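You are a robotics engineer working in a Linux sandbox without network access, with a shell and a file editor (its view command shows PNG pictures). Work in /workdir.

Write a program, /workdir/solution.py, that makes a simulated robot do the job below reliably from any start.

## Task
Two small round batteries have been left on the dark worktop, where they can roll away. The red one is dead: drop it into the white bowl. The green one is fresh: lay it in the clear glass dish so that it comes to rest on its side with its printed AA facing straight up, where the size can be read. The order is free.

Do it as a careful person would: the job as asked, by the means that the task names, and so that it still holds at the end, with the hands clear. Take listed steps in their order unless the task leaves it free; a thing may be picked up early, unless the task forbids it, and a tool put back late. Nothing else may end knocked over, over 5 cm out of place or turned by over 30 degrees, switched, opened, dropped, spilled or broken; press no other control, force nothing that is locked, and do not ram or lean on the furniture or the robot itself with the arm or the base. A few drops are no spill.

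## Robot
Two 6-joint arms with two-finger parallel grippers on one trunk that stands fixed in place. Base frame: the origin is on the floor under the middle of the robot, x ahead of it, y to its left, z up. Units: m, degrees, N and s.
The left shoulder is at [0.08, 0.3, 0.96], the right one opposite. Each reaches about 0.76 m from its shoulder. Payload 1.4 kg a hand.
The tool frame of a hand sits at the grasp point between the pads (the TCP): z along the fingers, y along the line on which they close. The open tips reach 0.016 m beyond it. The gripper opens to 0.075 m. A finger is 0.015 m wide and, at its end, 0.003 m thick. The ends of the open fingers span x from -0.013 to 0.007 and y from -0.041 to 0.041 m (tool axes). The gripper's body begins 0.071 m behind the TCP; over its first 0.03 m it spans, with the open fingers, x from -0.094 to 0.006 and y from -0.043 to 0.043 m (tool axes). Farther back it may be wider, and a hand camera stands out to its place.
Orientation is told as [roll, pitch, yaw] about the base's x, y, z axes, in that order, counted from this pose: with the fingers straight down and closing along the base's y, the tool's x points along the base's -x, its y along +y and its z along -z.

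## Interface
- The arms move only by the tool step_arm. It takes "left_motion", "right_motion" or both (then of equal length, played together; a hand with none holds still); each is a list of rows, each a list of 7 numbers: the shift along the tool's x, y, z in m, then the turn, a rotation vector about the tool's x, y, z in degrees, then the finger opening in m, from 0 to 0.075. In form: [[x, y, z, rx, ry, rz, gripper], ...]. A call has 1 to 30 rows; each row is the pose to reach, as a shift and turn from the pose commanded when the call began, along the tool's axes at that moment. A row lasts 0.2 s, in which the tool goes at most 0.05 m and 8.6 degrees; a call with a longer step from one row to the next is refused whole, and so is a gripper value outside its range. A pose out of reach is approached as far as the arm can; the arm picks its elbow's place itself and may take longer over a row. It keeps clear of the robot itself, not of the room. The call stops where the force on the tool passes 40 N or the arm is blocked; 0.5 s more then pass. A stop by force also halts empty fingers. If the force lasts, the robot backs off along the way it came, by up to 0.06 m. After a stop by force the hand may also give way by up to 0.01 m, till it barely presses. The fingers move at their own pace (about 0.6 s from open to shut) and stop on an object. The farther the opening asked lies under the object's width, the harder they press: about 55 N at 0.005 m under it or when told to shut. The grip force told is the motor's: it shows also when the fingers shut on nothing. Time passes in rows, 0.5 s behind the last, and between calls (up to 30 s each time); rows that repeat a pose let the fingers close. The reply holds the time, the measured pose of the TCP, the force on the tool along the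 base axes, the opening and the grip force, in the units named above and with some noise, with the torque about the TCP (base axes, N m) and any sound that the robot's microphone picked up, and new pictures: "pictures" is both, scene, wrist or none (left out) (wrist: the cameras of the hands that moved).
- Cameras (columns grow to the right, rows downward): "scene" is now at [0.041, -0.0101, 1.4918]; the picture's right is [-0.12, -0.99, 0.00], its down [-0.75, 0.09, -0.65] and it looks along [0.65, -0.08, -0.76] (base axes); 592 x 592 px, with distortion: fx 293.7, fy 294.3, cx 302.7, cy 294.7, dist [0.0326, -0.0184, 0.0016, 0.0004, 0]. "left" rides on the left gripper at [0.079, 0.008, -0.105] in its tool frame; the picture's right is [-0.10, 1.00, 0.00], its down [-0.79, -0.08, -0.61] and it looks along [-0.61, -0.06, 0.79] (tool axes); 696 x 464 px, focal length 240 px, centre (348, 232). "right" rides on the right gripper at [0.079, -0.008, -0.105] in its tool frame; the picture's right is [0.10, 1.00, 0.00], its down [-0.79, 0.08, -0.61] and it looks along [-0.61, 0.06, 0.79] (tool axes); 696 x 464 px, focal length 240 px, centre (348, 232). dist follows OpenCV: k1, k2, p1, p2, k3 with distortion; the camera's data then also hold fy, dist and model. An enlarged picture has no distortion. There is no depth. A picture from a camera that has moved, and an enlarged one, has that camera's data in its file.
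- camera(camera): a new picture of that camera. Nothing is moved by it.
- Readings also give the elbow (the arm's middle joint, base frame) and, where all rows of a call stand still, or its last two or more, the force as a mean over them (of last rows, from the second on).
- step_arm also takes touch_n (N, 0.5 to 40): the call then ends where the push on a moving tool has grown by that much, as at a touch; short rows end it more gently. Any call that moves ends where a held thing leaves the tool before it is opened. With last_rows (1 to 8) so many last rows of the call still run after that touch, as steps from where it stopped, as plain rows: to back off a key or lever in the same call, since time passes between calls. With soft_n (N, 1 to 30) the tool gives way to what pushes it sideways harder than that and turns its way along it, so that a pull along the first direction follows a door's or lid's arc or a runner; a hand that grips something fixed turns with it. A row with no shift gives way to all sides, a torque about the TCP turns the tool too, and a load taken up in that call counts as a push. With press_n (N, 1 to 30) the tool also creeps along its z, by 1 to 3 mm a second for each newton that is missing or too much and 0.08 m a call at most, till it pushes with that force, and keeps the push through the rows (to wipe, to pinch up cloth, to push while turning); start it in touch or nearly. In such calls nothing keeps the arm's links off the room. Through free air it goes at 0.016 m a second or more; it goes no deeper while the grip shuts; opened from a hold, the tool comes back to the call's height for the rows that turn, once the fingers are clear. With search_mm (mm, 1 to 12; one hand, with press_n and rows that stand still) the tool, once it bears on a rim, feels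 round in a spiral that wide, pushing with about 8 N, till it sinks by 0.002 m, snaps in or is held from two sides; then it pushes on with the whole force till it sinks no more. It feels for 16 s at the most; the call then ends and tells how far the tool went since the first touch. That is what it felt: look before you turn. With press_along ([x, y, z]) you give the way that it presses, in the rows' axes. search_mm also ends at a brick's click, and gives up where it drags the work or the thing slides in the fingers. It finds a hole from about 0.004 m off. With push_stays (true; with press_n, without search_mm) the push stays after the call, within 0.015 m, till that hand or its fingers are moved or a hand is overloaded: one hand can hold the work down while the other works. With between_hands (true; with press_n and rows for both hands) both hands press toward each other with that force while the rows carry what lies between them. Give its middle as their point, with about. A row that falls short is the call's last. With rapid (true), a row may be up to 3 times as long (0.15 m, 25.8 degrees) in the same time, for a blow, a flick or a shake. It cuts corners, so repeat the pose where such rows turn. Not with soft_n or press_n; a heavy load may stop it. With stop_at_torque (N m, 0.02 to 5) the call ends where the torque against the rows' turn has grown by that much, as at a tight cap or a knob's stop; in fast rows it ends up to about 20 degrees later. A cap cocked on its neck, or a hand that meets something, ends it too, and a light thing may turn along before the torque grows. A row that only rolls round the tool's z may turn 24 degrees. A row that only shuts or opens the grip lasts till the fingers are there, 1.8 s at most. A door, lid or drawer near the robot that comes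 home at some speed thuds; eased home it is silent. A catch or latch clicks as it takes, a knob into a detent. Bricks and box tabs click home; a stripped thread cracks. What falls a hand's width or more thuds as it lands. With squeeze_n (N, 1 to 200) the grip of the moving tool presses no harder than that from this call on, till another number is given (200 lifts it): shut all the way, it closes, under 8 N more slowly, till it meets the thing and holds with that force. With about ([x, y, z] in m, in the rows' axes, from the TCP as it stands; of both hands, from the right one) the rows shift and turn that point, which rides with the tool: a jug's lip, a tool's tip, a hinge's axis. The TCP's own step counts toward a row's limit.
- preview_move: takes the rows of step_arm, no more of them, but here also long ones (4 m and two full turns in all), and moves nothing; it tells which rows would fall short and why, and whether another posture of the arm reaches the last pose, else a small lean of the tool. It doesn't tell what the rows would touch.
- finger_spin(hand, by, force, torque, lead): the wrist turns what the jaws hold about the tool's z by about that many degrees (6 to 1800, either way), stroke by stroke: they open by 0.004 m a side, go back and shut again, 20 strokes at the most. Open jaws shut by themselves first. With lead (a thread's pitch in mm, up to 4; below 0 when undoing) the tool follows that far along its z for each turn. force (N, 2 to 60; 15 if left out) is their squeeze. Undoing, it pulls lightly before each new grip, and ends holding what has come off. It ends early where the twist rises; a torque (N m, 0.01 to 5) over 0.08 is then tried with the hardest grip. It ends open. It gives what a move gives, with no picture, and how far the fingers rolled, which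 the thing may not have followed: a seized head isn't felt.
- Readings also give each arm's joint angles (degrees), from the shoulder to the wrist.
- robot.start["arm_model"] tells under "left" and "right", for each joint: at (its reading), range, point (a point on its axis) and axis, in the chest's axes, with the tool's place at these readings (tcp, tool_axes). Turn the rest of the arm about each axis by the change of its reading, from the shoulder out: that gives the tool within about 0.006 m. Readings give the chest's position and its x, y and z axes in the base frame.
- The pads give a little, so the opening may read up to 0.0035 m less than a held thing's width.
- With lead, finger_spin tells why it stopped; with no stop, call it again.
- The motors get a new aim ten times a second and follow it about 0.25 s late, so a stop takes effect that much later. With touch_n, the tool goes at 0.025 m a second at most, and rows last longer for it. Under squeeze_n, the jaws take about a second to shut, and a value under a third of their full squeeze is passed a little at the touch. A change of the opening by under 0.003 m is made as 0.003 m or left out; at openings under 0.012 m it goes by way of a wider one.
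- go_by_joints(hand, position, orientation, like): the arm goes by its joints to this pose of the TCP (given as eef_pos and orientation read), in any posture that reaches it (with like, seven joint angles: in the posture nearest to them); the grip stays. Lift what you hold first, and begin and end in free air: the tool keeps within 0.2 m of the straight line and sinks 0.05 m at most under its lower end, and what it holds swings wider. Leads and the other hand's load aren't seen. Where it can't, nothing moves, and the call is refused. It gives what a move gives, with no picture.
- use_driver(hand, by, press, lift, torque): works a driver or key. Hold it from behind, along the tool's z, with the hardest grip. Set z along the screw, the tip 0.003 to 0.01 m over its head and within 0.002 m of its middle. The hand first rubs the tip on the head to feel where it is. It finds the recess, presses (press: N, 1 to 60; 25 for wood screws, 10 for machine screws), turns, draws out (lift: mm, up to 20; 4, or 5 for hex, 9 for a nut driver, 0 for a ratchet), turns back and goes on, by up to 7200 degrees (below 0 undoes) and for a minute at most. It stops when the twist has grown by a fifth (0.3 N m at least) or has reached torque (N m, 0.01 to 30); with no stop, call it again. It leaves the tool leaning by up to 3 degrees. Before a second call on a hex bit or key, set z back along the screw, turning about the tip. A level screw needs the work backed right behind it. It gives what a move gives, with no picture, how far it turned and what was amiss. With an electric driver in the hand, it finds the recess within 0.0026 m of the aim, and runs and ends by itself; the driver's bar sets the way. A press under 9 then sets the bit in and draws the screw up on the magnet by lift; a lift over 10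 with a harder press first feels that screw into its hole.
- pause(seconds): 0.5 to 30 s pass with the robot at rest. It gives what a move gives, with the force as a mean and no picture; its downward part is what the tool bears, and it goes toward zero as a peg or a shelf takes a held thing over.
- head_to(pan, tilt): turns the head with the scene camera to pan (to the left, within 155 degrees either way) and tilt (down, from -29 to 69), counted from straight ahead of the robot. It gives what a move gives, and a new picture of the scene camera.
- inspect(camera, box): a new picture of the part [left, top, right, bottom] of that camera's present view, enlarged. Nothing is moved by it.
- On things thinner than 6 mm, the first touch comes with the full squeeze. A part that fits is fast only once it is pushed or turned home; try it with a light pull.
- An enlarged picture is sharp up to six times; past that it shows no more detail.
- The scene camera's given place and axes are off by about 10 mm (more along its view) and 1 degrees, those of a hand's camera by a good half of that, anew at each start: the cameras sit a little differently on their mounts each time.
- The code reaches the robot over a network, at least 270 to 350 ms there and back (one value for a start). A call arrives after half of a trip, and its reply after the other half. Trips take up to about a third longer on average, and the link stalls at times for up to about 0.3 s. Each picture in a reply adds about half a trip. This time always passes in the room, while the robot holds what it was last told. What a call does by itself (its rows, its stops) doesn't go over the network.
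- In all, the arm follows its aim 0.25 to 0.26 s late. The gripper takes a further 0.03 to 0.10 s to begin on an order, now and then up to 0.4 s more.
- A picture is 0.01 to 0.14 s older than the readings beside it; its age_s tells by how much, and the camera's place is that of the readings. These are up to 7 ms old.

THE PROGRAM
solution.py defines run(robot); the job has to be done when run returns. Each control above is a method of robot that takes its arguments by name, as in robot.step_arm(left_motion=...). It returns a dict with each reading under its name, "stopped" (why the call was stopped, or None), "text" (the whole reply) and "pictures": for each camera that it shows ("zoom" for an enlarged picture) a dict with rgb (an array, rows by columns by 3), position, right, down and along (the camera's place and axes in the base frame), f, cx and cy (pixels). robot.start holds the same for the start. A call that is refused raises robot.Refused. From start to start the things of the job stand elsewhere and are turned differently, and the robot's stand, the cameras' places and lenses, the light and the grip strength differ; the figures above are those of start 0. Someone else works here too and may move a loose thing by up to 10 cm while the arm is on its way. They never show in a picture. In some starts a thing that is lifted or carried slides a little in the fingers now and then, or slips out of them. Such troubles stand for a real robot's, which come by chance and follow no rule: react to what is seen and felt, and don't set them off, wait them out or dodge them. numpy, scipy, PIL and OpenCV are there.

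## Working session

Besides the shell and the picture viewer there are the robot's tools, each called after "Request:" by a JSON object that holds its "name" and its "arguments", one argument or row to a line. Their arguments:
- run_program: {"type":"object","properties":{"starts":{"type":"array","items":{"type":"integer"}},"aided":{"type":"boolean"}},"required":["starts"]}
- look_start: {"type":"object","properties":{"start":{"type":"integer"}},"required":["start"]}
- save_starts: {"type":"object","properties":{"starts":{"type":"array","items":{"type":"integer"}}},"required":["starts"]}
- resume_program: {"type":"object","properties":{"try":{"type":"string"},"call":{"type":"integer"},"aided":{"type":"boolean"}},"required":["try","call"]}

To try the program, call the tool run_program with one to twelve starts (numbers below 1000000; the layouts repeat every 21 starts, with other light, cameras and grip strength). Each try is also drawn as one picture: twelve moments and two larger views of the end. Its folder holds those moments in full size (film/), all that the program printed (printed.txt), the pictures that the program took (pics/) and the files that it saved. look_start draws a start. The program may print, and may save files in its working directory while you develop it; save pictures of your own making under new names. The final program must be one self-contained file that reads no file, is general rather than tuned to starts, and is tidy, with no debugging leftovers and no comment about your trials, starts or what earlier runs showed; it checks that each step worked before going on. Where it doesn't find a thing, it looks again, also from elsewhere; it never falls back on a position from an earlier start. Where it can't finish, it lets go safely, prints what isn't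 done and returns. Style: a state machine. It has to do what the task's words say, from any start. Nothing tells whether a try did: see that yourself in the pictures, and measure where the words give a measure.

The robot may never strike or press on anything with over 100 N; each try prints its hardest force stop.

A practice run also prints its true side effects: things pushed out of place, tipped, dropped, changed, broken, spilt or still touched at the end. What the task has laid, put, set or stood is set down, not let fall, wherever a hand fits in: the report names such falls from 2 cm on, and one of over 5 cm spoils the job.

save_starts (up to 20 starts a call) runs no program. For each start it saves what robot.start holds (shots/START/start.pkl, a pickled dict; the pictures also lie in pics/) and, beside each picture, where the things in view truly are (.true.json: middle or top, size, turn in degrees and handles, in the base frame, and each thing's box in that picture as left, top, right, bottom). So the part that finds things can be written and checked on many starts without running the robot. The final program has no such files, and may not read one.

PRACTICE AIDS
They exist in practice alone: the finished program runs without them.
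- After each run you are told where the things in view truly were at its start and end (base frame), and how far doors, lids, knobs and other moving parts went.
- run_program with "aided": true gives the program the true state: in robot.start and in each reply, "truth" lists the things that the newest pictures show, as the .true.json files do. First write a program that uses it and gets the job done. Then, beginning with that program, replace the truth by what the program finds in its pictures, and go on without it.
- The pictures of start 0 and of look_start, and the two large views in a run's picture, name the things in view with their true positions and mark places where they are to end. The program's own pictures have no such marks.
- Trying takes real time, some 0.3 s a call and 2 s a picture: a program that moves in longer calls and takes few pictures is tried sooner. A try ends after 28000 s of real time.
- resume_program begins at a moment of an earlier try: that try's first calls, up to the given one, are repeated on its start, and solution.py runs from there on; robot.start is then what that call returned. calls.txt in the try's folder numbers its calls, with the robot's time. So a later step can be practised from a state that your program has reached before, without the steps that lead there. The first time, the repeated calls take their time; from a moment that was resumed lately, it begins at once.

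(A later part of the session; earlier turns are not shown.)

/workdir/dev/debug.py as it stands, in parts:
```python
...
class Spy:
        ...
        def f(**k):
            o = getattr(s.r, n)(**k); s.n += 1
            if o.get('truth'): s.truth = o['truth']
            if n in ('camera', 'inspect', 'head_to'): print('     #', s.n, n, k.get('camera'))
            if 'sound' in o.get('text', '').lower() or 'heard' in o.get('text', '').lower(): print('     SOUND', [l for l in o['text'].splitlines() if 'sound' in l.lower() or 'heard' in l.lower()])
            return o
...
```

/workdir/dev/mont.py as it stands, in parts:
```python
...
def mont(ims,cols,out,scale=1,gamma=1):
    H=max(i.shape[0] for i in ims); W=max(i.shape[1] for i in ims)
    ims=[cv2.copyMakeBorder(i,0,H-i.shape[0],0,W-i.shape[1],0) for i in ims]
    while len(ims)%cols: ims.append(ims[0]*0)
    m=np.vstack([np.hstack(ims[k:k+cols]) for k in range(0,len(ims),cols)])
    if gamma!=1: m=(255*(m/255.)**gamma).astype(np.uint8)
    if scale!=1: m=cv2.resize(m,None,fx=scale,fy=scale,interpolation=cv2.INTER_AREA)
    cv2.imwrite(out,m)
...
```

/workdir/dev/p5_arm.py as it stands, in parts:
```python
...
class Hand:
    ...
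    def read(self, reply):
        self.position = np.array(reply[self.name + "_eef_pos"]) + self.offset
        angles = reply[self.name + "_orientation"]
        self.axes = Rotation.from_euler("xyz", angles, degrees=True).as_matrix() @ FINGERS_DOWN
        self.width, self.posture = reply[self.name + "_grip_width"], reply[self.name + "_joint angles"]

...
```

```bash
cd /workdir/dev; cat p7*.py; cat debug.py; cat sabotage.py
```

```text
# ---------------------------------------------------------------- the job

HEAD_POSES = ((0, 52), (15, 48), (-15, 48), (0, 60))
CALIBRATION_POSES = ((10, 75), (-10, 80), (28, 80), (0, 90), (-25, 70))    # inward yaw and tilt of the hand
LOOKOUTS = ((0.46, 0.3), (0.46, 0.1), (0.54, 0.2))                          # ahead and to the hand's own side
MOST_PLANS, MOST_TROUBLES = 44, 6


class State(Enum):
    PREPARE = auto()
    SURVEY = auto()
    SEARCH = auto()
    PLAN = auto()
    APPROACH = auto()
    PUSH = auto()
    GRASP = auto()
    CARRY = auto()
    BACK_OFF = auto()
    RELEASE = auto()
    WITHDRAW = auto()
    FINISH = auto()
    END = auto()


class Job:
    """The state machine: each state is the method of that name and returns the next state."""

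    def __init__(self, robot):
        self.robot, self.head, self.scene = robot, Head(robot), Scene()
        self.hands = [Hand(robot, name) for name in SIDE]
        self.head_poses = list(HEAD_POSES)
        self.surveyed = {}          # the batteries as the head last saw them
        self.legible = False        # whether the green one's print was read, not just presumed
        self.cross_check = None     # a colour, and the gap between the head's and the hand's sighting of it
        self.failed = []            # pushes, and grasps that came to nothing, since a battery was last carried
        self.plans = self.searches = self.cross_checks = self.setbacks = self.troubles = 0
        self.colour = self.planner = self.chosen = self.hand = self.held = self.origin = self.place = None
        self.slant = 0.0            # how far from level the readings put a battery that lies level

    def run(self):
        state = State.PREPARE
        while state is not State.END:
            if VERBOSE: print("==", state.name, self.colour); report(self)  # DEV
            try:
                state = getattr(self, state.name.lower())()
            except (self.robot.Refused, ArithmeticError, IndexError, ValueError, cv2.error) as trouble:
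                print(f"Trouble in state {state.name}: {trouble}")
                traceback.print_exc(file=sys.stdout); note("TROUBLE", state.name, trouble)  # DEV
                state = self.after_trouble(state)
        if not self.done("red"):
            print("Not done: the red battery was not seen lying in the white bowl.")
        if not self.done("green"):
            print("Not done: the green battery was not seen lying in the glass dish with its AA up.")

    def after_trouble(self, state):
        self.troubles += 1
        if state is State.FINISH:
            return State.END
        if self.troubles > MOST_TROUBLES:
            return State.FINISH
        return State.BACK_OFF if self.held else State.WITHDRAW

    # ------------------------------------------------------------ states

    def prepare(self):
        for hand in self.hands:
            hand.rise(WORKTOP + 0.13)
            self.calibrate(hand)
            self.park(hand)
        return State.SURVEY

    def survey(self):
        scene = self.scene
        view = self.head.turn(*self.head_poses[0])
        if not scene.located():
            self.head.calibrate(scene.vessels.values())
        bare, scene.inland = bare_worktop(view)
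        for vessel in scene.vessels.values():
            vessel.centre = vessel.find(view)
        earlier = self.surveyed
        self.surveyed = {colour: self.find_battery(self.head, view, colour) for colour in scene.batteries}
        if self.cross_check:
            self.compare_sightings(earlier)
        scene.batteries = dict(self.surveyed)
        if not scene.located():
            return State.SEARCH
        scene.map_clutter(view, bare)
        return State.PLAN if all(scene.batteries.values()) else State.SEARCH

    def search(self):
        """Looks for what the head missed: with the hands' cameras from above, then with the head turned."""
        self.searches += 1
        batteries, located = self.scene.batteries, self.scene.located()
        for hand in self.hands if located else ():
            for ahead, aside in LOOKOUTS:
                if not all(batteries.values()):
                    point = np.array([ahead, SIDE[hand.name] * aside, WORKTOP + 0.16])
                    hand.travel(point, hand_axes(bearing(point - hand.reach.base), 10))
                    view = hand.look()
                    for colour in batteries:
                        batteries[colour] = batteries[colour] or self.find_battery(hand, view, colour)
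            self.park(hand)
        if located and all(batteries.values()):
            return State.PLAN
        self.head_poses.append(self.head_poses.pop(0))
        if self.searches < len(HEAD_POSES):
            return State.SURVEY
        return State.PLAN if located else State.FINISH

    def plan(self):
        self.plans += 1
        for colour, battery in self.scene.batteries.items():
            if battery and not self.done(colour) and self.plans <= MOST_PLANS:
                self.colour, self.planner = colour, Planner(self.scene, self.hands, colour)
                self.chosen = self.planner.best_move(battery, self.failed)
                if self.chosen:
                    if self.hand and self.hand is not self.chosen.hand:
                        self.park(self.hand)
                    self.hand = self.chosen.hand
                    return State.APPROACH
        return State.FINISH

    def approach(self):
        """Hovers over the battery and makes sure that it and the vessels are where the plan has them."""
        hand, expected = self.hand, self.scene.batteries[self.colour]
        hand.opening = self.chosen.opening
        if not hand.follow(self.planner.path(hand, *self.chosen.pose(expected, HOVER), 0.085)):
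            return self.fail()
        if self.vessel_moved():
            return State.WITHDRAW
        battery, _ = self.sight(expected, 0.6, 0.25)
        if not battery:
            return self.fail()
        battery = self.on_floor(battery)
        gap = (expected.centre - battery.centre) * [1, 1, 0]
        if np.linalg.norm(gap) < 0.013:
            self.align_hand(gap)
            battery.centre = battery.centre + gap
            rolled = self.colour == "green" and abs(wrap(battery.roll() - expected.roll())) > 12
            if rolled or battery.axis @ expected.axis < 0.98:
                return State.PLAN
            return State.PUSH if isinstance(self.chosen, Push) else State.GRASP
        if expected is self.surveyed[self.colour] and self.cross_checks < 12:
            self.cross_check = self.colour, gap
            self.cross_checks += 1
            return State.WITHDRAW
        return State.PLAN

    def push(self):
        """Slides the battery into the open with the shut fingertips, which come and go along their own length."""
        hand, push = self.hand, self.chosen
        battery = self.descend(0.0)
        if battery:
            start, axes = push.pose(battery, 0.0005)
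            start[2] = max(start[2], hand.point[2])
            for stop in start + np.outer(np.linspace(0.1, 1, 10), (PUSH_GAP + push.length) * push.way(battery)):
                if not hand.step_to(stop, axes) or np.linalg.norm(stop - hand.point) > 0.015:
                    break
                if VERBOSE: hand.look(hand.point); report(self)  # DEV
        hand.step_to(hand.point - 0.08 * hand.axes[:, 2], hand.axes)
        note("PUSHED", battery is not None)  # DEV
        self.failed.append(push)
        return State.WITHDRAW

    def grasp(self):
        """Goes down, shuts the fingers and checks what they hold."""
        hand, battery = self.hand, self.descend(0.3)
        if not battery:
            return self.fail()
        battery = self.on_floor(battery)
        yaw, tilt, self.slant = hand_angles(hand.axes)
        self.shut()
        if self.chosen.bank: note("BANKED", self.colour, hand.name, show(self.chosen), hand.width); self.track(battery)  # DEV
        if not self.holding():
            hand.grip(self.chosen.opening)
            return self.fail()
        self.held = as_held(battery, hand.axes, self.chosen.opening)
        self.origin = self.place = Place(battery.centre, hand_axes(yaw, tilt, self.chosen.bank))
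        self.setbacks = 0
        return State.CARRY

    def carry(self):
        """Goes in short legs; after each, checks the hold and the vessels and chooses the place anew.

        A battery that sits at the fingertips is put down as soon as can be, to be taken afresh.
        """
        hand = self.hand
        hand.rise(hand.point[2] + 0.015)
        for leg in range(12):
            if not self.holding():
                note("LOST in carry")  # DEV
                return State.WITHDRAW
            if self.chosen.opening == WIDE:
                self.sight_held()
            loose = self.held.centre[2] - PINCH[2] > 0.005
            if loose: note("loose", np.round((self.held.centre - PINCH) * 1000, 1))  # DEV
            if loose and leg == 0:
                self.place = self.origin
                return State.RELEASE
            haste = 20.0 if loose or self.chosen.bank else 0.5
            self.place, cost = self.planner.best_place(hand, self.held, hand.point, haste)
            if cost >= HOPELESS:
                break
            if VERBOSE: print("  place", self.place.point, np.round(hand_angles(self.place.axes), 1), round(cost, 2), "roll", round(roll_of(self.place.axes @ self.held.axis, self.place.axes @ self.held.face), 1))  # DEV
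            swing = wrap(hand_angles(self.place.axes) - hand_angles(hand.axes))[:2]
            if np.linalg.norm((self.place.point - hand.point)[:2]) < 0.012 and np.abs(swing).max() < 10:
                return State.RELEASE
            path = self.planner.path(hand, *self.place, 0.03, self.held.spine() - PINCH)
            hand.rise(path[0][0][2] - 0.015)
            hand.follow(path if len(path) < 13 else path[:8], stride=0.02)
            if self.vessel_moved():
                self.planner = Planner(self.scene, self.hands, self.colour)
        return State.BACK_OFF

    def back_off(self):
        """Returns to above where the battery was taken: to look at the vessels afresh, or at last to put it back."""
        self.setbacks += 1
        note("BACK_OFF")  # DEV
        self.hand.rise(WORKTOP + 0.085)
        self.hand.travel(np.r_[self.origin.point[:2], WORKTOP + 0.085], self.origin.axes)
        if self.setbacks > 2:
            self.place = self.origin
            return State.RELEASE
        self.vessel_moved()
        self.planner = Planner(self.scene, self.hands, self.colour)
        return State.CARRY

    def release(self):
        """Lowers the battery till it lies on the floor (in the bowl, till just above it) and lets go.

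        A grasp that ends with the battery lying much as it lay before counts as failed.
        """
        hand, (point, axes) = self.hand, self.place
        if self.chosen.opening == WIDE:
            axes = turn(np.cross(axes[:, 1], UP), self.slant) @ axes
        point = point + max(0.0, self.held.centre[2] - PINCH[2] - 0.002) * UP
        if hand.point[2] > point[2] + 0.03:
            hand.step_to(point + 0.024 * UP, axes)
        if self.scene.vessels["red"].holds(point):
            arrived = hand.settle(point, axes, 0.004, 3) and hand.point[2] < point[2] + 0.01
        else:
            hand.step_to(point + 0.012 * UP, axes)
            arrived = self.touch_down(point[2])
        if not self.holding():
            note("LOST in release")  # DEV
            return State.WITHDRAW
        if not arrived and self.place is not self.origin:
            return State.BACK_OFF
        self.scene.batteries[self.colour] = self.carried()
        if VERBOSE and self.colour == "green": self.track(self.carried()); report(self)  # DEV
        hand.grip(hand.width + 0.014)
        if VERBOSE and self.colour == "green": self.track(self.carried()); report(self)  # DEV
        turned = Rotation.from_matrix(self.place.axes @ self.origin.axes.T).magnitude()
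        if np.linalg.norm(self.place.point - self.origin.point) < 0.025 and np.degrees(turned) < 10:
            return self.fail()
        self.failed.clear()
        return State.WITHDRAW

    def withdraw(self):
        self.held, self.legible = None, False
        for hand in self.hands:
            self.park(hand)
        return State.SURVEY

    def finish(self):
        """Sets down what is still held and clears the hands."""
        if self.held:
            self.touch_down(self.scene.level(self.hand.point))
            self.hand.grip(self.hand.width + 0.014)
        for hand in self.hands:
            self.park(hand)
        return State.END

    # ------------------------------------------------------------ checks

    def done(self, colour):
        battery = self.scene.batteries[colour]
        if not battery or not self.scene.vessels[colour].holds(battery.centre):
            return False
        return colour == "red" or (self.legible and abs(battery.roll()) < TOLERANCE)

    def fail(self):
        note("FAIL", self.colour, sys._getframe(1).f_code.co_name, sys._getframe(1).f_lineno)  # DEV
        self.failed.append(self.chosen)
        return State.WITHDRAW

    def holding(self):
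        size = 2 * HALF_LENGTH if self.chosen.opening == WIDE else 2 * RADIUS
        return abs(self.hand.width - size) < 0.006

    def vessel_moved(self):
        view, moved = self.head.look(), False
        for vessel in self.scene.vessels.values():
            centre = vessel.find(view, within=0.13)
            if centre is not None and np.linalg.norm(centre - vessel.centre) > 0.012:
                note("MOVED", vessel.name, vessel.centre, centre)  # DEV
                vessel.centre, moved = centre, True
        return moved

    # ------------------------------------------------------------ looking

    def calibrate(self, hand):
        """Holds the fingertips up before the wall, at another spot if they do not stand out from it."""
        side, sightings = SIDE[hand.name], []
        for yaw, tilt in CALIBRATION_POSES:
            hand.travel(np.array([0.42, side * 0.25, WORKTOP + 0.245]), hand_axes(-side * yaw, tilt))
            sightings.append(hand.sight_fingertips())
            if VERBOSE: print("  calibrate", hand.name, sightings[-1][0] * 1000, sightings[-1][1])  # DEV
            if sightings[-1][1] > 0.72:
                break
        hand.camera_error = max(sightings, key=lambda sighting: sighting[1])[0]

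    def find_battery(self, camera, view, colour):
        """Enlarges each patch of the colour on the worktop, and the battery's last place, till it shows."""
        scene, last = self.scene, self.scene.batteries[colour]
        places = [view.on_level(np.argwhere(blob).mean(0)[::-1], WORKTOP + RADIUS)
                  for blob in colour_blobs(view, colour, 1)]
        places = [place for place in places
                  if abs(place[1]) < 0.55 and place[0] < 0.8 and scene.inland[cells(place)] > 0]
        for place in places[:4] + ([last.centre] if last else []):
            zoom = camera.look(place)
            if colour == "red" and self.red_in_bowl(zoom):
                centre = scene.vessels["red"].centre
                return Battery(np.r_[centre, scene.level(centre)], heading(0.0), UP)
            near = Battery(place, last.axis if last else heading(0.0))
            battery, quality = sight_battery(zoom, colour, near, scene.level(place))
            if quality > 0.6:
                return self.with_face(zoom, colour, battery, last)
        return None

    def red_in_bowl(self, view):
        bowl = self.scene.vessels["red"]
        for blob in colour_blobs(view, "red", 3)[:3] if bowl.centre is not None else ():
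            past_rim = view.on_level(np.argwhere(blob).mean(0)[::-1], WORKTOP + bowl.height - 0.008)
            area = blob.sum() * (np.linalg.norm(past_rim - view.position) / view.f[0]) ** 2
            if area > 3e-5 and np.linalg.norm(past_rim[:2] - bowl.centre) < bowl.radius - 0.003:
                return True
        return False

    def sight(self, expected, least_quality, trust, leeway=np.inf):
        """The battery as the hand's camera sees it (None if the fit is poorer than asked), and that quality.

        A poor fit away from the expected place has no quality at all. The distance is the least sure part of a fit,
        so it is bent to keep the height within `leeway` of the expected.
        """
        view = self.hand.look(expected.centre)
        battery, quality = sight_battery(view, self.colour, expected, trust=trust)
        if quality <= least_quality:
            aside = np.cross(unit(battery.centre - view.position), expected.centre - view.position)
            return None, quality * (np.linalg.norm(aside) < 0.025)
        self.with_face(view, self.colour, battery, expected)
        height = np.clip(battery.centre[2], expected.centre[2] - leeway, expected.centre[2] + leeway)
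        if height != battery.centre[2]:
            battery.centre = view.on_level(view.project(battery.centre), height)
        return battery, quality

    def track(self, expected, leeway=np.inf):
        """A sighting from close by, where the ends are known and glass or fingers may spoil the outline."""
        return self.sight(expected, 0.7, 10.0, leeway)

    def with_face(self, view, colour, battery, last):
        """Reads where the AA faces; if no print shows, what was last believed stands where it may be true."""
        battery.face = UP
        if colour == "green":
            battery.face, self.legible = read_label(view, battery)
            if not self.legible and last and last.axis @ battery.axis > 0.9 and last.face @ battery.face > 0.3:
                battery.face = last.face
            if VERBOSE: print("     roll", round(battery.roll(), 1), self.legible)  # DEV
        return battery

    def sight_held(self):
        """Measures how a battery sits between the fingers; only a grasp by the ends leaves its outline in view."""
        hand = self.hand
        battery, _ = self.track(self.carried())
        if battery and np.linalg.norm(battery.centre - hand.point) < 0.025:
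            self.held = Battery(hand.axes.T @ (battery.centre - hand.position),
                                hand.axes.T @ battery.axis, hand.axes.T @ battery.face)
            if VERBOSE: print("  held", np.round((self.held.centre - PINCH) * 1000, 1), self.held.axis, np.round(np.degrees(np.arctan2(self.held.face[0], -self.held.face[2])), 1))  # DEV

    def carried(self):
        position, axes, held = self.hand.position, self.hand.axes, self.held
        return Battery(position + axes @ held.centre, axes @ held.axis, axes @ held.face)

    def compare_sightings(self, earlier):
        """If a battery lay still while head and hand saw it in different places, the gap is the readings' error."""
        (colour, gap), self.cross_check = self.cross_check, None
        before, now = earlier[colour], self.surveyed[colour]
        if now and np.linalg.norm(now.centre - before.centre) < 0.004:
            self.align_hand(gap)

    def align_hand(self, gap):
        """Most of such a gap is the head's, so it also serves for a hand that has not yet measured its own."""
        for hand in self.hands:
            if hand is self.hand or not hand.aligned:
                hand.shift_readings(gap)
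        self.hand.aligned = True
        if VERBOSE: print("  offset", self.hand.name, self.hand.offset)  # DEV

    def on_floor(self, battery):
        """Corrects the hand's height reading, so that this lying battery is at its floor's level."""
        shift = (self.scene.level(battery.centre) - battery.centre[2]) * UP
        self.hand.shift_readings(shift)
        self.scene.batteries[self.colour] = Battery(battery.centre + shift, battery.axis, battery.face)
        if VERBOSE: print("  offset", self.hand.name, self.hand.offset)  # DEV
        return self.scene.batteries[self.colour]

    # ------------------------------------------------------------ moving

    def descend(self, least_quality):
        """Goes down in stages, guided by the hand's camera. Returns the battery as last seen.

        Returns None if the way is barred, or the battery has shifted, or it shows too poorly on the way.
        """
        hand, battery = self.hand, self.scene.batteries[self.colour]
        for stage, lift in enumerate((0.035, 0.012, 0.004, 0.0005, 0.0005)):
            target, axes = self.chosen.pose(battery, lift)
            if stage > 2 and np.linalg.norm(target - hand.point) < 0.0015:
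                break
            if not hand.settle(target, axes, 0.001 + lift / 6, 3) or hand.point[2] > target[2] + 0.006 + lift / 2:
                return None
            seen, quality = self.track(battery, 0.002)
            shifted = seen and (np.linalg.norm(seen.centre - battery.centre) > 0.012 or seen.axis @ battery.axis < 0.95)
            if shifted or (lift > 0.01 and quality < least_quality):
                if VERBOSE: print("  lost sight", shifted, quality, lift)  # DEV
                return None
            battery = seen or battery
            if VERBOSE: print("  in tool", np.round(hand.axes.T @ (battery.centre - hand.point) * 1000, 1), seen is not None)  # DEV
        return battery

    def shut(self):
        """Shuts the fingers. A banked hand sinks as they narrow, so that its lower fingertip stays on the floor."""
        hand = self.hand
        if self.chosen.bank:
            for opening in np.linspace(hand.opening, 2 * RADIUS + 0.003, 4):
                hand.opening = opening
                hand.nudge(-0.004 * UP, stride=0.002)
        else:
            hand.steady()
        hand.grip(0.0, squeeze_n=7 if self.chosen.bank else 15)
        hand.grip(0.0)

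    def touch_down(self, level):
        """Sinks in small steps till the hand stalls. If that is near `level`, stops pressing and returns True."""
        hand, stalls = self.hand, 0
        for _ in range(20 + int((hand.point[2] - level) / 0.0025)):
            if not self.holding():
                return False
            height = hand.point[2]
            moving = hand.nudge(-0.0025 * UP)
            stalls = stalls + 1 if height - hand.point[2] < 0.0007 else 0
            if not moving or stalls >= (2 if hand.point[2] < level + 0.005 else 5):
                break
        if VERBOSE: print("  touched at", round((hand.point[2] - level) * 1000, 1), stalls)  # DEV
        if hand.point[2] > level + 0.02 or not self.holding():
            return False
        hand.unload()
        return True

    def park(self, hand):
        side = SIDE[hand.name]
        point = np.array([0.27, side * 0.46, WORKTOP + 0.195])
        if np.linalg.norm(hand.point - point) > 0.04:
            hand.rise(WORKTOP + 0.12)
            hand.opening = WIDE
            hand.travel(point, hand_axes(side * 40, 25))


def run(robot):
    Job(robot).run()


# DEV harness
import sys, traceback, time
VERBOSE = True
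NOTES = []
FORCE_BANK = 0
FORCED = (35, 28)
np.set_printoptions(precision=3, suppress=True, linewidth=250)
def note(*a):
    print('NOTE', *a); NOTES.append(' '.join(map(str, a)))
def show(m): return m and (type(m).__name__, m.hand.name, *[round(float(v), 3) for v in list(vars(m).values())[1:]])
class Spy:
    def __init__(s, r): s.r = r; s.start = r.start; s.Refused = r.Refused; s.truth = r.start.get('truth'); s.n = 0
    def __getattr__(s, n):
        def f(**k):
            o = getattr(s.r, n)(**k); s.n += 1
            if o.get('truth'): s.truth = o['truth']
            if n in ('camera', 'inspect', 'head_to'): print('     #', s.n, n, k.get('camera'))
            if 'sound' in o.get('text', '').lower() or 'heard' in o.get('text', '').lower(): print('     SOUND', [l for l in o['text'].splitlines() if 'sound' in l.lower() or 'heard' in l.lower()])
            return o
        return f
MODEL = {'left': {'at': [0.28, 4.83, 0.0, 87.4, 87.1, 90.49, -0.25], 'range': [[-148.0, 173.0], [-88.0, 118.0], [0.0, 0.0], [2.0, 175.0], [-88.0, 88.0], [2.0, 178.0], [-118.0, 118.0]], 'point': [[0.06, 0.3, -0.0409], [0.08, 0.2999, 0.0], [0.08, 0.2999, 0.0], [0.1022, 0.2998, 0.2631], [0.3494, 0.2986, 0.3135], [0.3897, 0.2984, 0.24], [0.3507, 0.2989, 0.2042]], 'axis': [[0.0, 0.0, -1.0], [0.0049, 1.0, 0.0], [0.0, 0.0, 0.0], [0.0049, 1.0, 0.0], [0.0049, 1.0, 0.0], [0.9999, -0.0049, 0.0117], [-0.0118, -0.0086, 0.9999]], 'slides': [False, False, False, False, False, False, False], 'tcp': [0.3082, 0.3004, 0.0727], 'tool_axes': [[-0.9999, 0.0093, -0.0117], [0.0092, 0.9999, 0.0087], [0.0118, 0.0086, -0.9999]]}, 'right': {'at': [-36.23, 1.47, 0.0, 90.87, 87.72, 89.64, -35.81], 'range': [[-148.0, 173.0], [-88.0, 118.0], [0.0, 0.0], [2.0, 175.0], [-88.0, 88.0], [2.0, 178.0], [-118.0, 118.0]], 'point':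 [[0.06, -0.3, -0.0409], [0.0761, -0.3118, 0.0], [0.0761, -0.3118, 0.0], [0.0816, -0.3158, 0.2639], [0.2811, -0.4619, 0.3139], [0.3129, -0.4852, 0.2398], [0.2811, -0.4617, 0.2046]], 'axis': [[0.0, 0.0, 1.0], [0.591, 0.8067, 0.0], [0.0, 0.0, 0.0], [0.591, 0.8067, 0.0], [0.591, 0.8067, 0.0], [-0.8067, 0.591, 0.001], [0.003, 0.0057, -1.0]], 'slides': [False, False, False, False, False, False, False], 'tcp': [0.2375, -0.4606, 0.0734], 'tool_axes': [[-1.0, 0.0073, -0.0029], [0.0072, 1.0, 0.0057], [0.003, 0.0057, -1.0]]}}
def report(job):
    for t in job.robot.truth or []:
        if t['name'] == 'aa battery': print('      truth', t['centre'], t['yaw'], 'tilt', t['tilt'], t['foot_top_z'])
        if t['name'] in ('glass dish', 'white breakfast bowl') and 'centre' in t: print('      tv', t['name'], t['centre'])
_run = run
def run(robot):
    out = sys.stdout; sys.stdout = open('log.txt', 'w', buffering=1)
    try:
        spy = Spy(robot)
        if 'left' not in (robot.start.get('pictures') or {}) or 'right' not in robot.start['pictures']:
            pics = {n: robot.camera(camera=n)['pictures'][n] for n in SIDE}
            spy.start = {'arm_model': MODEL, 'chest position': [0, 0, 0.96], **robot.start, **robot.pause(seconds=0.5), 'pictures': pics}
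        job = Job(spy); job.run()
        g = job.scene.batteries['green']
        print('calls', job.robot.n, 'plans', job.plans, 'done', job.done('red'), job.done('green'), 'roll', g and round(float(g.roll()), 1), NOTES, file=out)
    except Exception: traceback.print_exc(file=out)
    sys.stdout.close(); sys.stdout = out

SPOILED = set()
_best_move = Planner.best_move
def spoil(self, battery):
    H = self.scene.heights(self.colour); found = []
    for swing in range(0, 360, 90):
        way = heading(bearing(battery.axis) + swing)
        for length in np.arange(0.02, 0.17, 0.004):
            m = Battery(battery.centre + length * way, battery.axis)
            if self.overlaps(m.spine() + 0.003 * UP, 0.008, True).any() or self.scene.inland[cells(m.centre)] < 0.05: break
            v = min(self.scene.vessels.values(), key=lambda v: np.linalg.norm(m.centre[:2] - v.centre))
            found.append((np.linalg.norm(m.centre[:2] - v.centre) - v.radius, swing, length, m, v))
    found.sort(key=lambda f: f[0]); tried = 0
    for gap, swing, length, m, v in found[:12:2]:
        if gap > 0.03: break
        awk = min((c for _, c in self.grasps(m)), default=np.inf)
        if awk < 7: continue
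        self.slides = lambda b: [(swing, length, 0.0)]
        push = self.best_push(battery, [], 20.0); del self.slides
        if push:
            rel = np.r_[m.centre[:2] - v.centre, 0]
            note('SPOIL', self.colour, v.name, 'r', round(np.linalg.norm(rel), 3), 'at', round(bearing(rel)), 'skew', round(wrap(2 * (bearing(m.axis) - bearing(rel))) / 2), 'awk', round(awk, 1), 'by', swing, round(length, 3))
            return push
def best_move(self, battery, failed):
    if self.colour not in SPOILED and not any(n == 'PUSHED True' for n in NOTES[SPOIL_AT.get(self.colour, len(NOTES)):]):
        SPOIL_AT.setdefault(self.colour, len(NOTES))
        push = spoil(self, battery)
        if push: return push
    SPOILED.add(self.colour)
    return _best_move(self, battery, failed)
SPOIL_AT = {}
Planner.best_move = best_move
```

```bash
cd /workdir; grep -n "vessel white\|MOVED\|^==" runs/032_start516/log.txt | sed -n 1,140p
```

```text
1:== PREPARE None
16:== SURVEY None
24:     vessel white bowl [0.468 0.234] 0.93 old None
32:== PLAN None
38:== APPROACH red
45:     vessel white bowl [0.468 0.232] 0.47 old 0.46
52:== GRASP red
63:== WITHDRAW red
70:== SURVEY red
76:     vessel white bowl [0.468 0.234] 0.93 old 0.93
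84:== PLAN red
90:== APPROACH red
97:     vessel white bowl [0.524 0.156] 0.35 old 0.15
104:== GRASP red
133:== CARRY red
146:     vessel white bowl [0.446 0.228] 0.51 old 0.41
154:     vessel white bowl [0.468 0.236] 0.61 old 0.6
160:== RELEASE red
167:== WITHDRAW red
174:== SURVEY red
180:     vessel white bowl [0.468 0.234] 0.89 old 0.89
187:== PLAN red
194:== APPROACH green
201:     vessel white bowl [0.468 0.234] 0.59 old 0.59
209:== PUSH green
310:== WITHDRAW green
317:== SURVEY green
323:     vessel white bowl [0.468 0.234] 0.89 old 0.89
332:== SEARCH green
364:== SURVEY green
370:     vessel white bowl [0.466 0.232] 0.9 old 0.89
376:== SEARCH green
401:== PLAN green
407:== APPROACH green
414:     vessel white bowl [0.466 0.234] 0.71 old 0.68
421:== PLAN green
428:== APPROACH green
435:     vessel white bowl [0.466 0.232] 0.9 old 0.9
443:== PUSH green
528:== WITHDRAW green
535:== SURVEY green
541:     vessel white bowl [0.468 0.232] 0.9 old 0.9
548:== PLAN green
555:== APPROACH green
562:     vessel white bowl [0.468 0.232] 0.9 old 0.9
570:== PUSH green
662:== WITHDRAW green
669:== SURVEY green
675:     vessel white bowl [0.468 0.232] 0.91 old 0.91
682:== PLAN green
688:== APPROACH green
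695:     vessel white bowl [0.45  0.216] 0.47 old 0.44
703:== GRASP green
748:== CARRY green
755:== WITHDRAW green
763:== SURVEY green
769:     vessel white bowl [0.468 0.232] 0.91 old 0.91
776:== PLAN green
782:== APPROACH green
789:     vessel white bowl [0.446 0.214] 0.63 old 0.52
790:NOTE MOVED white bowl [0.468 0.232] [0.446 0.214]
792:== WITHDRAW green
799:== SURVEY green
805:     vessel white bowl [0.468 0.232] 0.91 old 0.45
812:== PLAN green
818:== APPROACH green
825:     vessel white bowl [0.452 0.214] 0.65 old 0.55
826:NOTE MOVED white bowl [0.468 0.232] [0.452 0.214]
828:== WITHDRAW green
835:== SURVEY green
841:     vessel white bowl [0.468 0.232] 0.9 old 0.43
848:== PLAN green
854:== APPROACH green
861:     vessel white bowl [0.45  0.212] 0.62 old 0.52
862:NOTE MOVED white bowl [0.468 0.232] [0.45  0.212]
864:== WITHDRAW green
871:== SURVEY green
877:     vessel white bowl [0.468 0.232] 0.9 old 0.36
884:== PLAN green
890:== APPROACH green
897:     vessel white bowl [0.446 0.214] 0.6 old 0.52
898:NOTE MOVED white bowl [0.468 0.232] [0.446 0.214]
900:== WITHDRAW green
907:== SURVEY green
913:     vessel white bowl [0.468 0.232] 0.91 old 0.44
920:== PLAN green
926:== APPROACH green
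933:     vessel white bowl [0.446 0.214] 0.6 old 0.51
934:NOTE MOVED white bowl [0.468 0.232] [0.446 0.214]
936:== WITHDRAW green
943:== SURVEY green
949:     vessel white bowl [0.468 0.232] 0.91 old 0.44
956:== PLAN green
962:== APPROACH green
969:     vessel white bowl [0.45  0.216] 0.63 old 0.53
970:NOTE MOVED white bowl [0.468 0.232] [0.45  0.216]
972:== WITHDRAW green
979:== SURVEY green
985:     vessel white bowl [0.466 0.232] 0.9 old 0.46
992:== PLAN green
998:== APPROACH green
1005:     vessel white bowl [0.452 0.214] 0.62 old 0.49
1006:NOTE MOVED white bowl [0.466 0.232] [0.452 0.214]
1008:== WITHDRAW green
1015:== SURVEY green
1021:     vessel white bowl [0.468 0.232] 0.9 old 0.43
1028:== PLAN green
1034:== APPROACH green
1041:     vessel white bowl [0.45  0.212] 0.57 old 0.5
1042:NOTE MOVED white bowl [0.468 0.232] [0.45  0.212]
1044:== WITHDRAW green
1051:== SURVEY green
1057:     vessel white bowl [0.468 0.232] 0.9 old 0.38
1064:== PLAN green
1070:== APPROACH green
1077:     vessel white bowl [0.448 0.216] 0.63 old 0.54
1078:NOTE MOVED white bowl [0.468 0.232] [0.448 0.216]
1080:== WITHDRAW green
1087:== SURVEY green
1093:     vessel white bowl [0.468 0.232] 0.9 old 0.46
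1100:== PLAN green
1106:== APPROACH green
1113:     vessel white bowl [0.448 0.216] 0.67 old 0.53
1114:NOTE MOVED white bowl [0.468 0.232] [0.448 0.216]
1116:== WITHDRAW green
1123:== SURVEY green
1129:     vessel white bowl [0.466 0.232] 0.9 old 0.44
1136:== PLAN green
1142:== APPROACH green
1149:     vessel white bowl [0.448 0.216] 0.64 old 0.55
1150:NOTE MOVED white bowl [0.466 0.232] [0.448 0.216]
1152:== WITHDRAW green
1159:== SURVEY green
1165:     vessel white bowl [0.468 0.232] 0.91 old 0.44
1172:== PLAN green
1178:== APPROACH green
1185:     vessel white bowl [0.448 0.216] 0.66 old 0.53
1186:NOTE MOVED white bowl [0.468 0.232] [0.448 0.216]
1188:== WITHDRAW green
1195:== SURVEY green
```

```bash
cd /workdir; cat dev/pushes.py; cat dev/picmap.py; cat dev/mont.py; ls runs/032_start516 runs/032_start516/pics | head -30
```

```text
import sys,re,glob
sys.path.insert(0,'/workdir/dev')
from mont import mont
run=sys.argv[1]
L=open(run+'/log.txt').read().splitlines()
calls=[int(m.group(1)) for l in L if (m:=re.match(r'\s+# (\d+) ',l))]
files=sorted(glob.glob(run+'/pics/*.png'),key=lambda f:int(f.split('/')[-1].split('_')[0]))
M=dict(zip(calls,files[len(files)-len(calls):]))
state=None; shots=[]; last=None
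for i,l in enumerate(L):
    if l.startswith('=='):
        state=l.split()[1]
        if state=='PUSH': shots.append([])
    if l.startswith(('  grasp','  push','NOTE','  lost')) or (state=='PUSH' and l.startswith('  in tool')): print(l[:200])
    if state=='PUSH' and (m:=re.match(r'\s+# (\d+) ',l)): shots[-1].append(M[int(m.group(1))])
    if l.startswith('     fit') and state=='SURVEY' and (len(sys.argv)<3 or sys.argv[2] in l): print(l[:70])
pick=[]
for s in shots: pick+=[s[round(k*(len(s)-1)/5)] for k in range(6)] if s else []
if pick: import os; os.system('python3 /workdir/dev/mont.py 6 0.32 0.7 '+' '.join(pick[:36]))
import re,glob,sys
def picmap(run):
    calls=[int(m.group(1)) for l in open(run+'/log.txt') if (m:=re.match(r'\s+# (\d+) ',l))]
    files=sorted([f for f in glob.glob(run+'/pics/*.png') if not f.split('/')[-1].startswith('000')],key=lambda f:int(f.split('/')[-1].split('_')[0]))
    return dict(zip(calls,files))
if __name__=='__main__':
    m=picmap(sys.argv[1]); print(' '.join(m[int(n)] for n in sys.argv[2:]))
import sys,pickle,cv2,numpy as np,glob
def load(f):
    if f.endswith('.png'): return cv2.imread(f)
    o=pickle.load(open(f,'rb')); return list(o['pictures'].values())[0]['rgb'][...,::-1].copy()
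def mont(ims,cols,out,scale=1,gamma=1):
    H=max(i.shape[0] for i in ims); W=max(i.shape[1] for i in ims)
    ims=[cv2.copyMakeBorder(i,0,H-i.shape[0],0,W-i.shape[1],0) for i in ims]
    while len(ims)%cols: ims.append(ims[0]*0)
    m=np.vstack([np.hstack(ims[k:k+cols]) for k in range(0,len(ims),cols)])
    if gamma!=1: m=(255*(m/255.)**gamma).astype(np.uint8)
    if scale!=1: m=cv2.resize(m,None,fx=scale,fy=scale,interpolation=cv2.INTER_AREA)
    cv2.imwrite(out,m)
if __name__=='__main__':
    mont([load(f) for f in sys.argv[4:]],int(sys.argv[1]),'/workdir/pics/a.png',float(sys.argv[2]),float(sys.argv[3]))
runs/032_start516:
calls.txt
film
film.png
log.txt
pics
printed.txt
solution.py

runs/032_start516/pics:
000_left.json
000_left.png
000_right.json
000_right.png
000_scene.json
000_scene.png
004_zoom.json
004_zoom.png
010_zoom.json
010_zoom.png
013_scene.json
013_scene.png
014_zoom.json
014_zoom.png
016_zoom.json
016_zoom.png
020_scene.json
020_scene.png
021_zoom.json
021_zoom.png
```

```bash
cd /workdir; sed -n 782,792p runs/032_start516/log.txt | cut -c1-160; python3 - <<'E'
import re,glob,os
run='runs/032_start516'
L=open(run+'/log.txt').read().splitlines()
calls=[(i,int(m.group(1))) for i,l in enumerate(L) if (m:=re.match(r'\s+# (\d+) ',l))]
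files=sorted([f for f in glob.glob(run+'/pics/*.png') if not f.split('/')[-1].startswith('000')],key=lambda f:int(f.split('/')[-1].split('_')[0]))
print(len(calls),len(files))
M=dict(zip([c[1] for c in calls],files))
sel=[M[c] for i,c in calls if 780<i<805 and 'scene' in M[c]]
print(sel)
os.system('python3 dev/mont.py 2 1.2 0.8 '+' '.join(sel[:2]))
E
```

```text
== APPROACH green
      truth [0.433, 0.107, 0.912] 22.0 tilt 65 [0.903, 0.922]
      truth [0.467, 0.225, 0.919] -105.0 tilt 21 [0.91, 0.929]
      tv glass dish [0.488, -0.306, 0.928]
      tv white breakfast bowl [0.47, 0.221, 0.936]
    l 549.1 24 [425.1 118.5 991.2] q [ 30.06  33.42  55.42  82.59  88.12 -36.35] lag [ 0.03  1.21 -1.65  0.55  0.21 -0.49] play [ 1.   1.  -1.   0.6  1.  -1. ] 
     # 261 camera scene
     vessel white bowl [0.446 0.214] 0.63 old 0.52
NOTE MOVED white bowl [0.468 0.232] [0.446 0.214]
     vessel glass dish [ 0.488 -0.296] 0.58 old 0.58
== WITHDRAW green
266 266
['runs/032_start516/pics/296_scene.png', 'runs/032_start516/pics/299_scene.png']
```

View /workdir/pics/a.png

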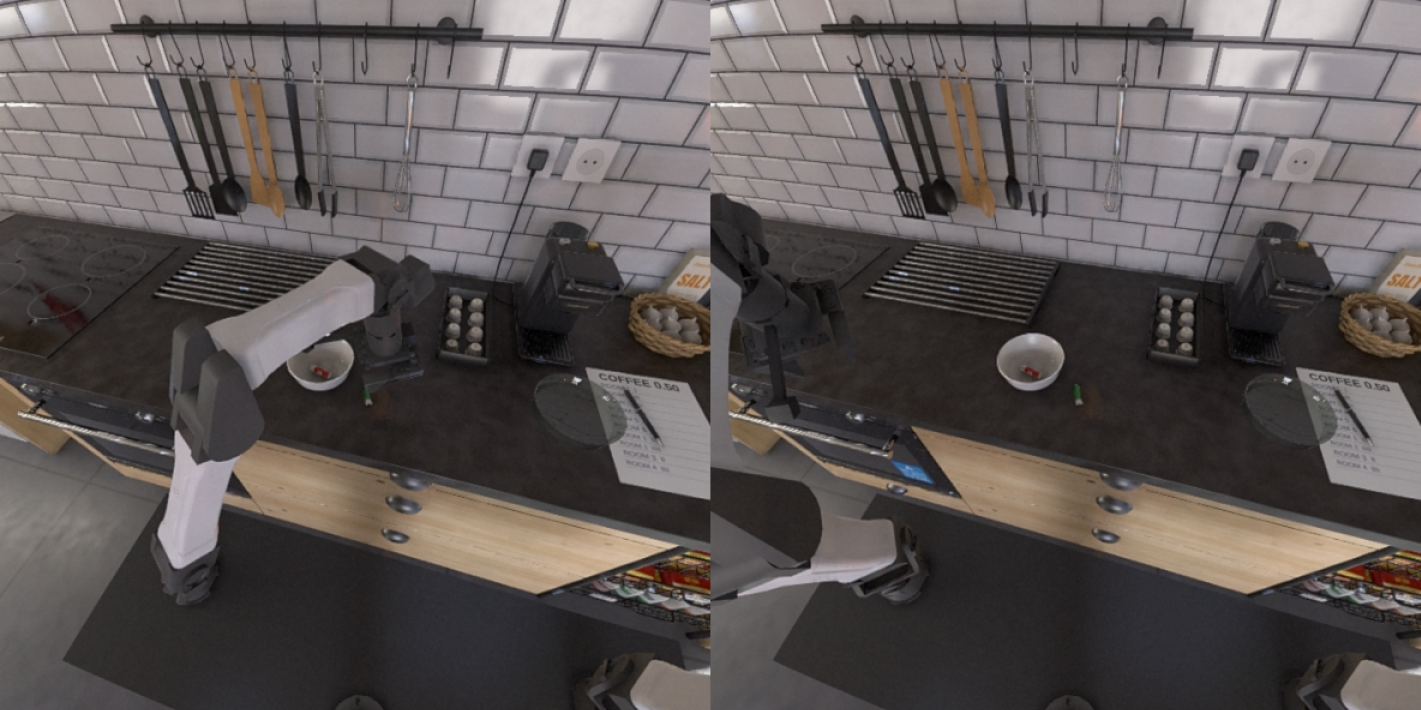

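```bash
cd /workdir; python3 - <<'E'
import re,glob
import numpy as np
rows=[]
for f in sorted(glob.glob('runs/*/log.txt')):
    L=open(f).read().splitlines()
    for i,l in enumerate(L):
        if l.startswith('NOTE MOVED'):
            name=' '.join(l.split()[2:4])
            prev=L[i-1]
            nxt=[x for x in L[i+1:] if x.strip().startswith('vessel '+name)][:2]
            rows.append((f.split('/')[1],l[11:],prev.split(']')[-1],[x.strip()[18:] for x in nxt]))
seen=set()
for r in rows:
    if r[0]=='032_start516' and r[0] in seen: continue
    seen.add(r[0]); print(r)
E
```

```text
('016_start133', 'white bowl [0.474 0.288] [0.496 0.302]', ' 0.59 old 0.56', ['[0.496 0.302] 0.62 old 0.62', '[0.5   0.316] 0.6 old 0.57'])
('016_start133', 'white bowl [0.496 0.302] [0.5   0.316]', ' 0.6 old 0.57', ['[0.496 0.316] 0.6 old 0.57', '[0.474 0.288] 0.62 old 0.59'])
('016_start133', 'white bowl [0.496 0.316] [0.474 0.288]', ' 0.62 old 0.59', ['[0.474 0.29 ] 0.59 old 0.55', '[0.496 0.3  ] 0.58 old 0.53'])
('016_start133', 'white bowl [0.474 0.29 ] [0.496 0.3  ]', ' 0.58 old 0.53', ['[0.474 0.286] 0.62 old 0.57', '[0.474 0.29 ] 0.59 old 0.56'])
('016_start133', 'white bowl [0.474 0.286] [0.496 0.316]', ' 0.62 old 0.53', ['[0.474 0.288] 0.58 old 0.54', '[0.474 0.288] 0.62 old 0.62'])
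('016_start133', 'white bowl [0.496 0.316] [0.474 0.288]', ' 0.58 old 0.54', ['[0.474 0.288] 0.62 old 0.62', '[0.472 0.292] 0.61 old 0.57'])
('016_start133', 'white bowl [0.474 0.288] [0.496 0.302]', ' 0.57 old 0.57', ['[0.498 0.316] 0.58 old 0.57', '[0.474 0.288] 0.61 old 0.56'])
('016_start133', 'white bowl [0.496 0.302] [0.498 0.316]', ' 0.58 old 0.57', ['[0.474 0.288] 0.61 old 0.56', '[0.5   0.314] 0.61 old 0.56'])
('016_start133', 'white bowl [0.474 0.288] [0.5   0.314]', ' 0.61 old 0.56', ['[0.472 0.292] 0.6 old 0.58', '[0.496 0.302] 0.59 old 0.55'])
('016_start133', 'white bowl [0.472 0.292] [0.496 0.302]', ' 0.59 old 0.55', ['[0.496 0.302] 0.61 old 0.61', '[0.496 0.3  ] 0.58 old 0.57'])
('016_start133', 'white bowl [0.496 0.302] [0.496 0.316]', ' 0.61 old 0.57', ['[0.496 0.3  ] 0.6 old 0.57', '[0.496 0.3  ] 0.69 old 0.69'])
('016_start133', 'white bowl [0.498 0.316] [0.476 0.292]', ' 0.63 old 0.23', ['[0.496 0.302] 0.6 old 0.56', '[0.474 0.294] 0.7 old 0.55'])
('016_start133', 'white bowl [0.496 0.302] [0.474 0.294]', ' 0.7 old 0.55', ['[0.474 0.288] 0.6 old 0.55', '[0.474 0.292] 0.72 old 0.71'])
('016_start133', 'white bowl [0.474 0.29 ] [0.496 0.302]', ' 0.61 old 0.58', ['[0.496 0.302] 0.62 old 0.62', '[0.496 0.316] 0.61 old 0.58'])
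('016_start133', 'white bowl [0.496 0.302] [0.496 0.316]', ' 0.61 old 0.58', ['[0.474 0.288] 0.64 old 0.57', '[0.474 0.29 ] 0.6 old 0.57'])
('016_start133', 'white bowl [0.474 0.288] [0.498 0.316]', ' 0.59 old 0.54', ['[0.498 0.316] 0.59 old 0.59', '[0.498 0.316] 0.61 old 0.61'])
('016_start133', 'white bowl [0.474 0.288] [0.496 0.316]', ' 0.58 old 0.55', ['[0.496 0.316] 0.6 old 0.6', '[0.496 0.316] 0.6 old 0.6'])
('016_start133', 'white bowl [0.496 0.302] [0.476 0.288]', ' 0.6 old 0.59', ['[0.474 0.29 ] 0.61 old 0.57', '[0.498 0.316] 0.57 old 0.55'])
('016_start133', 'white bowl [0.474 0.29 ] [0.498 0.316]', ' 0.57 old 0.55', ['[0.474 0.288] 0.63 old 0.57', '[0.498 0.316] 0.59 old 0.58'])
('016_start133', 'white bowl [0.474 0.288] [0.498 0.316]', ' 0.59 old 0.58', ['[0.474 0.29 ] 0.61 old 0.57', '[0.47  0.294] 0.59 old 0.57'])
('016_start133', 'white bowl [0.474 0.29 ] [0.5   0.316]', ' 0.6 old 0.6', ['[0.474 0.288] 0.6 old 0.54', '[0.474 0.286] 0.6 old 0.6'])
('016_start133', 'white bowl [0.5   0.316] [0.474 0.288]', ' 0.6 old 0.54', ['[0.474 0.286] 0.6 old 0.6', '[0.474 0.288] 0.6 old 0.6'])
('016_start133', 'white bowl [0.474 0.288] [0.498 0.316]', ' 0.6 old 0.58', ['[0.504 0.314] 0.56 old 0.56', '[0.474 0.29 ] 0.61 old 0.59'])
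('016_start133', 'white bowl [0.474 0.29 ] [0.498 0.316]', ' 0.6 old 0.56', ['[0.498 0.316] 0.61 old 0.61', '[0.474 0.286] 0.62 old 0.59'])
('016_start133', 'white bowl [0.498 0.316] [0.474 0.286]', ' 0.62 old 0.59', ['[0.474 0.288] 0.6 old 0.58', '[0.474 0.288] 0.58 old 0.58'])
('025_start306', 'white bowl [0.478 0.23 ] [0.46  0.216]', ' 0.64 old 0.56', ['[0.478 0.23 ] 0.94 old 0.55', '[0.424 0.196] 0.38 old 0.25'])
('032_start516', 'white bowl [0.468 0.232] [0.446 0.214]', ' 0.63 old 0.52', ['[0.468 0.232] 0.91 old 0.45', '[0.452 0.214] 0.65 old 0.55'])
```

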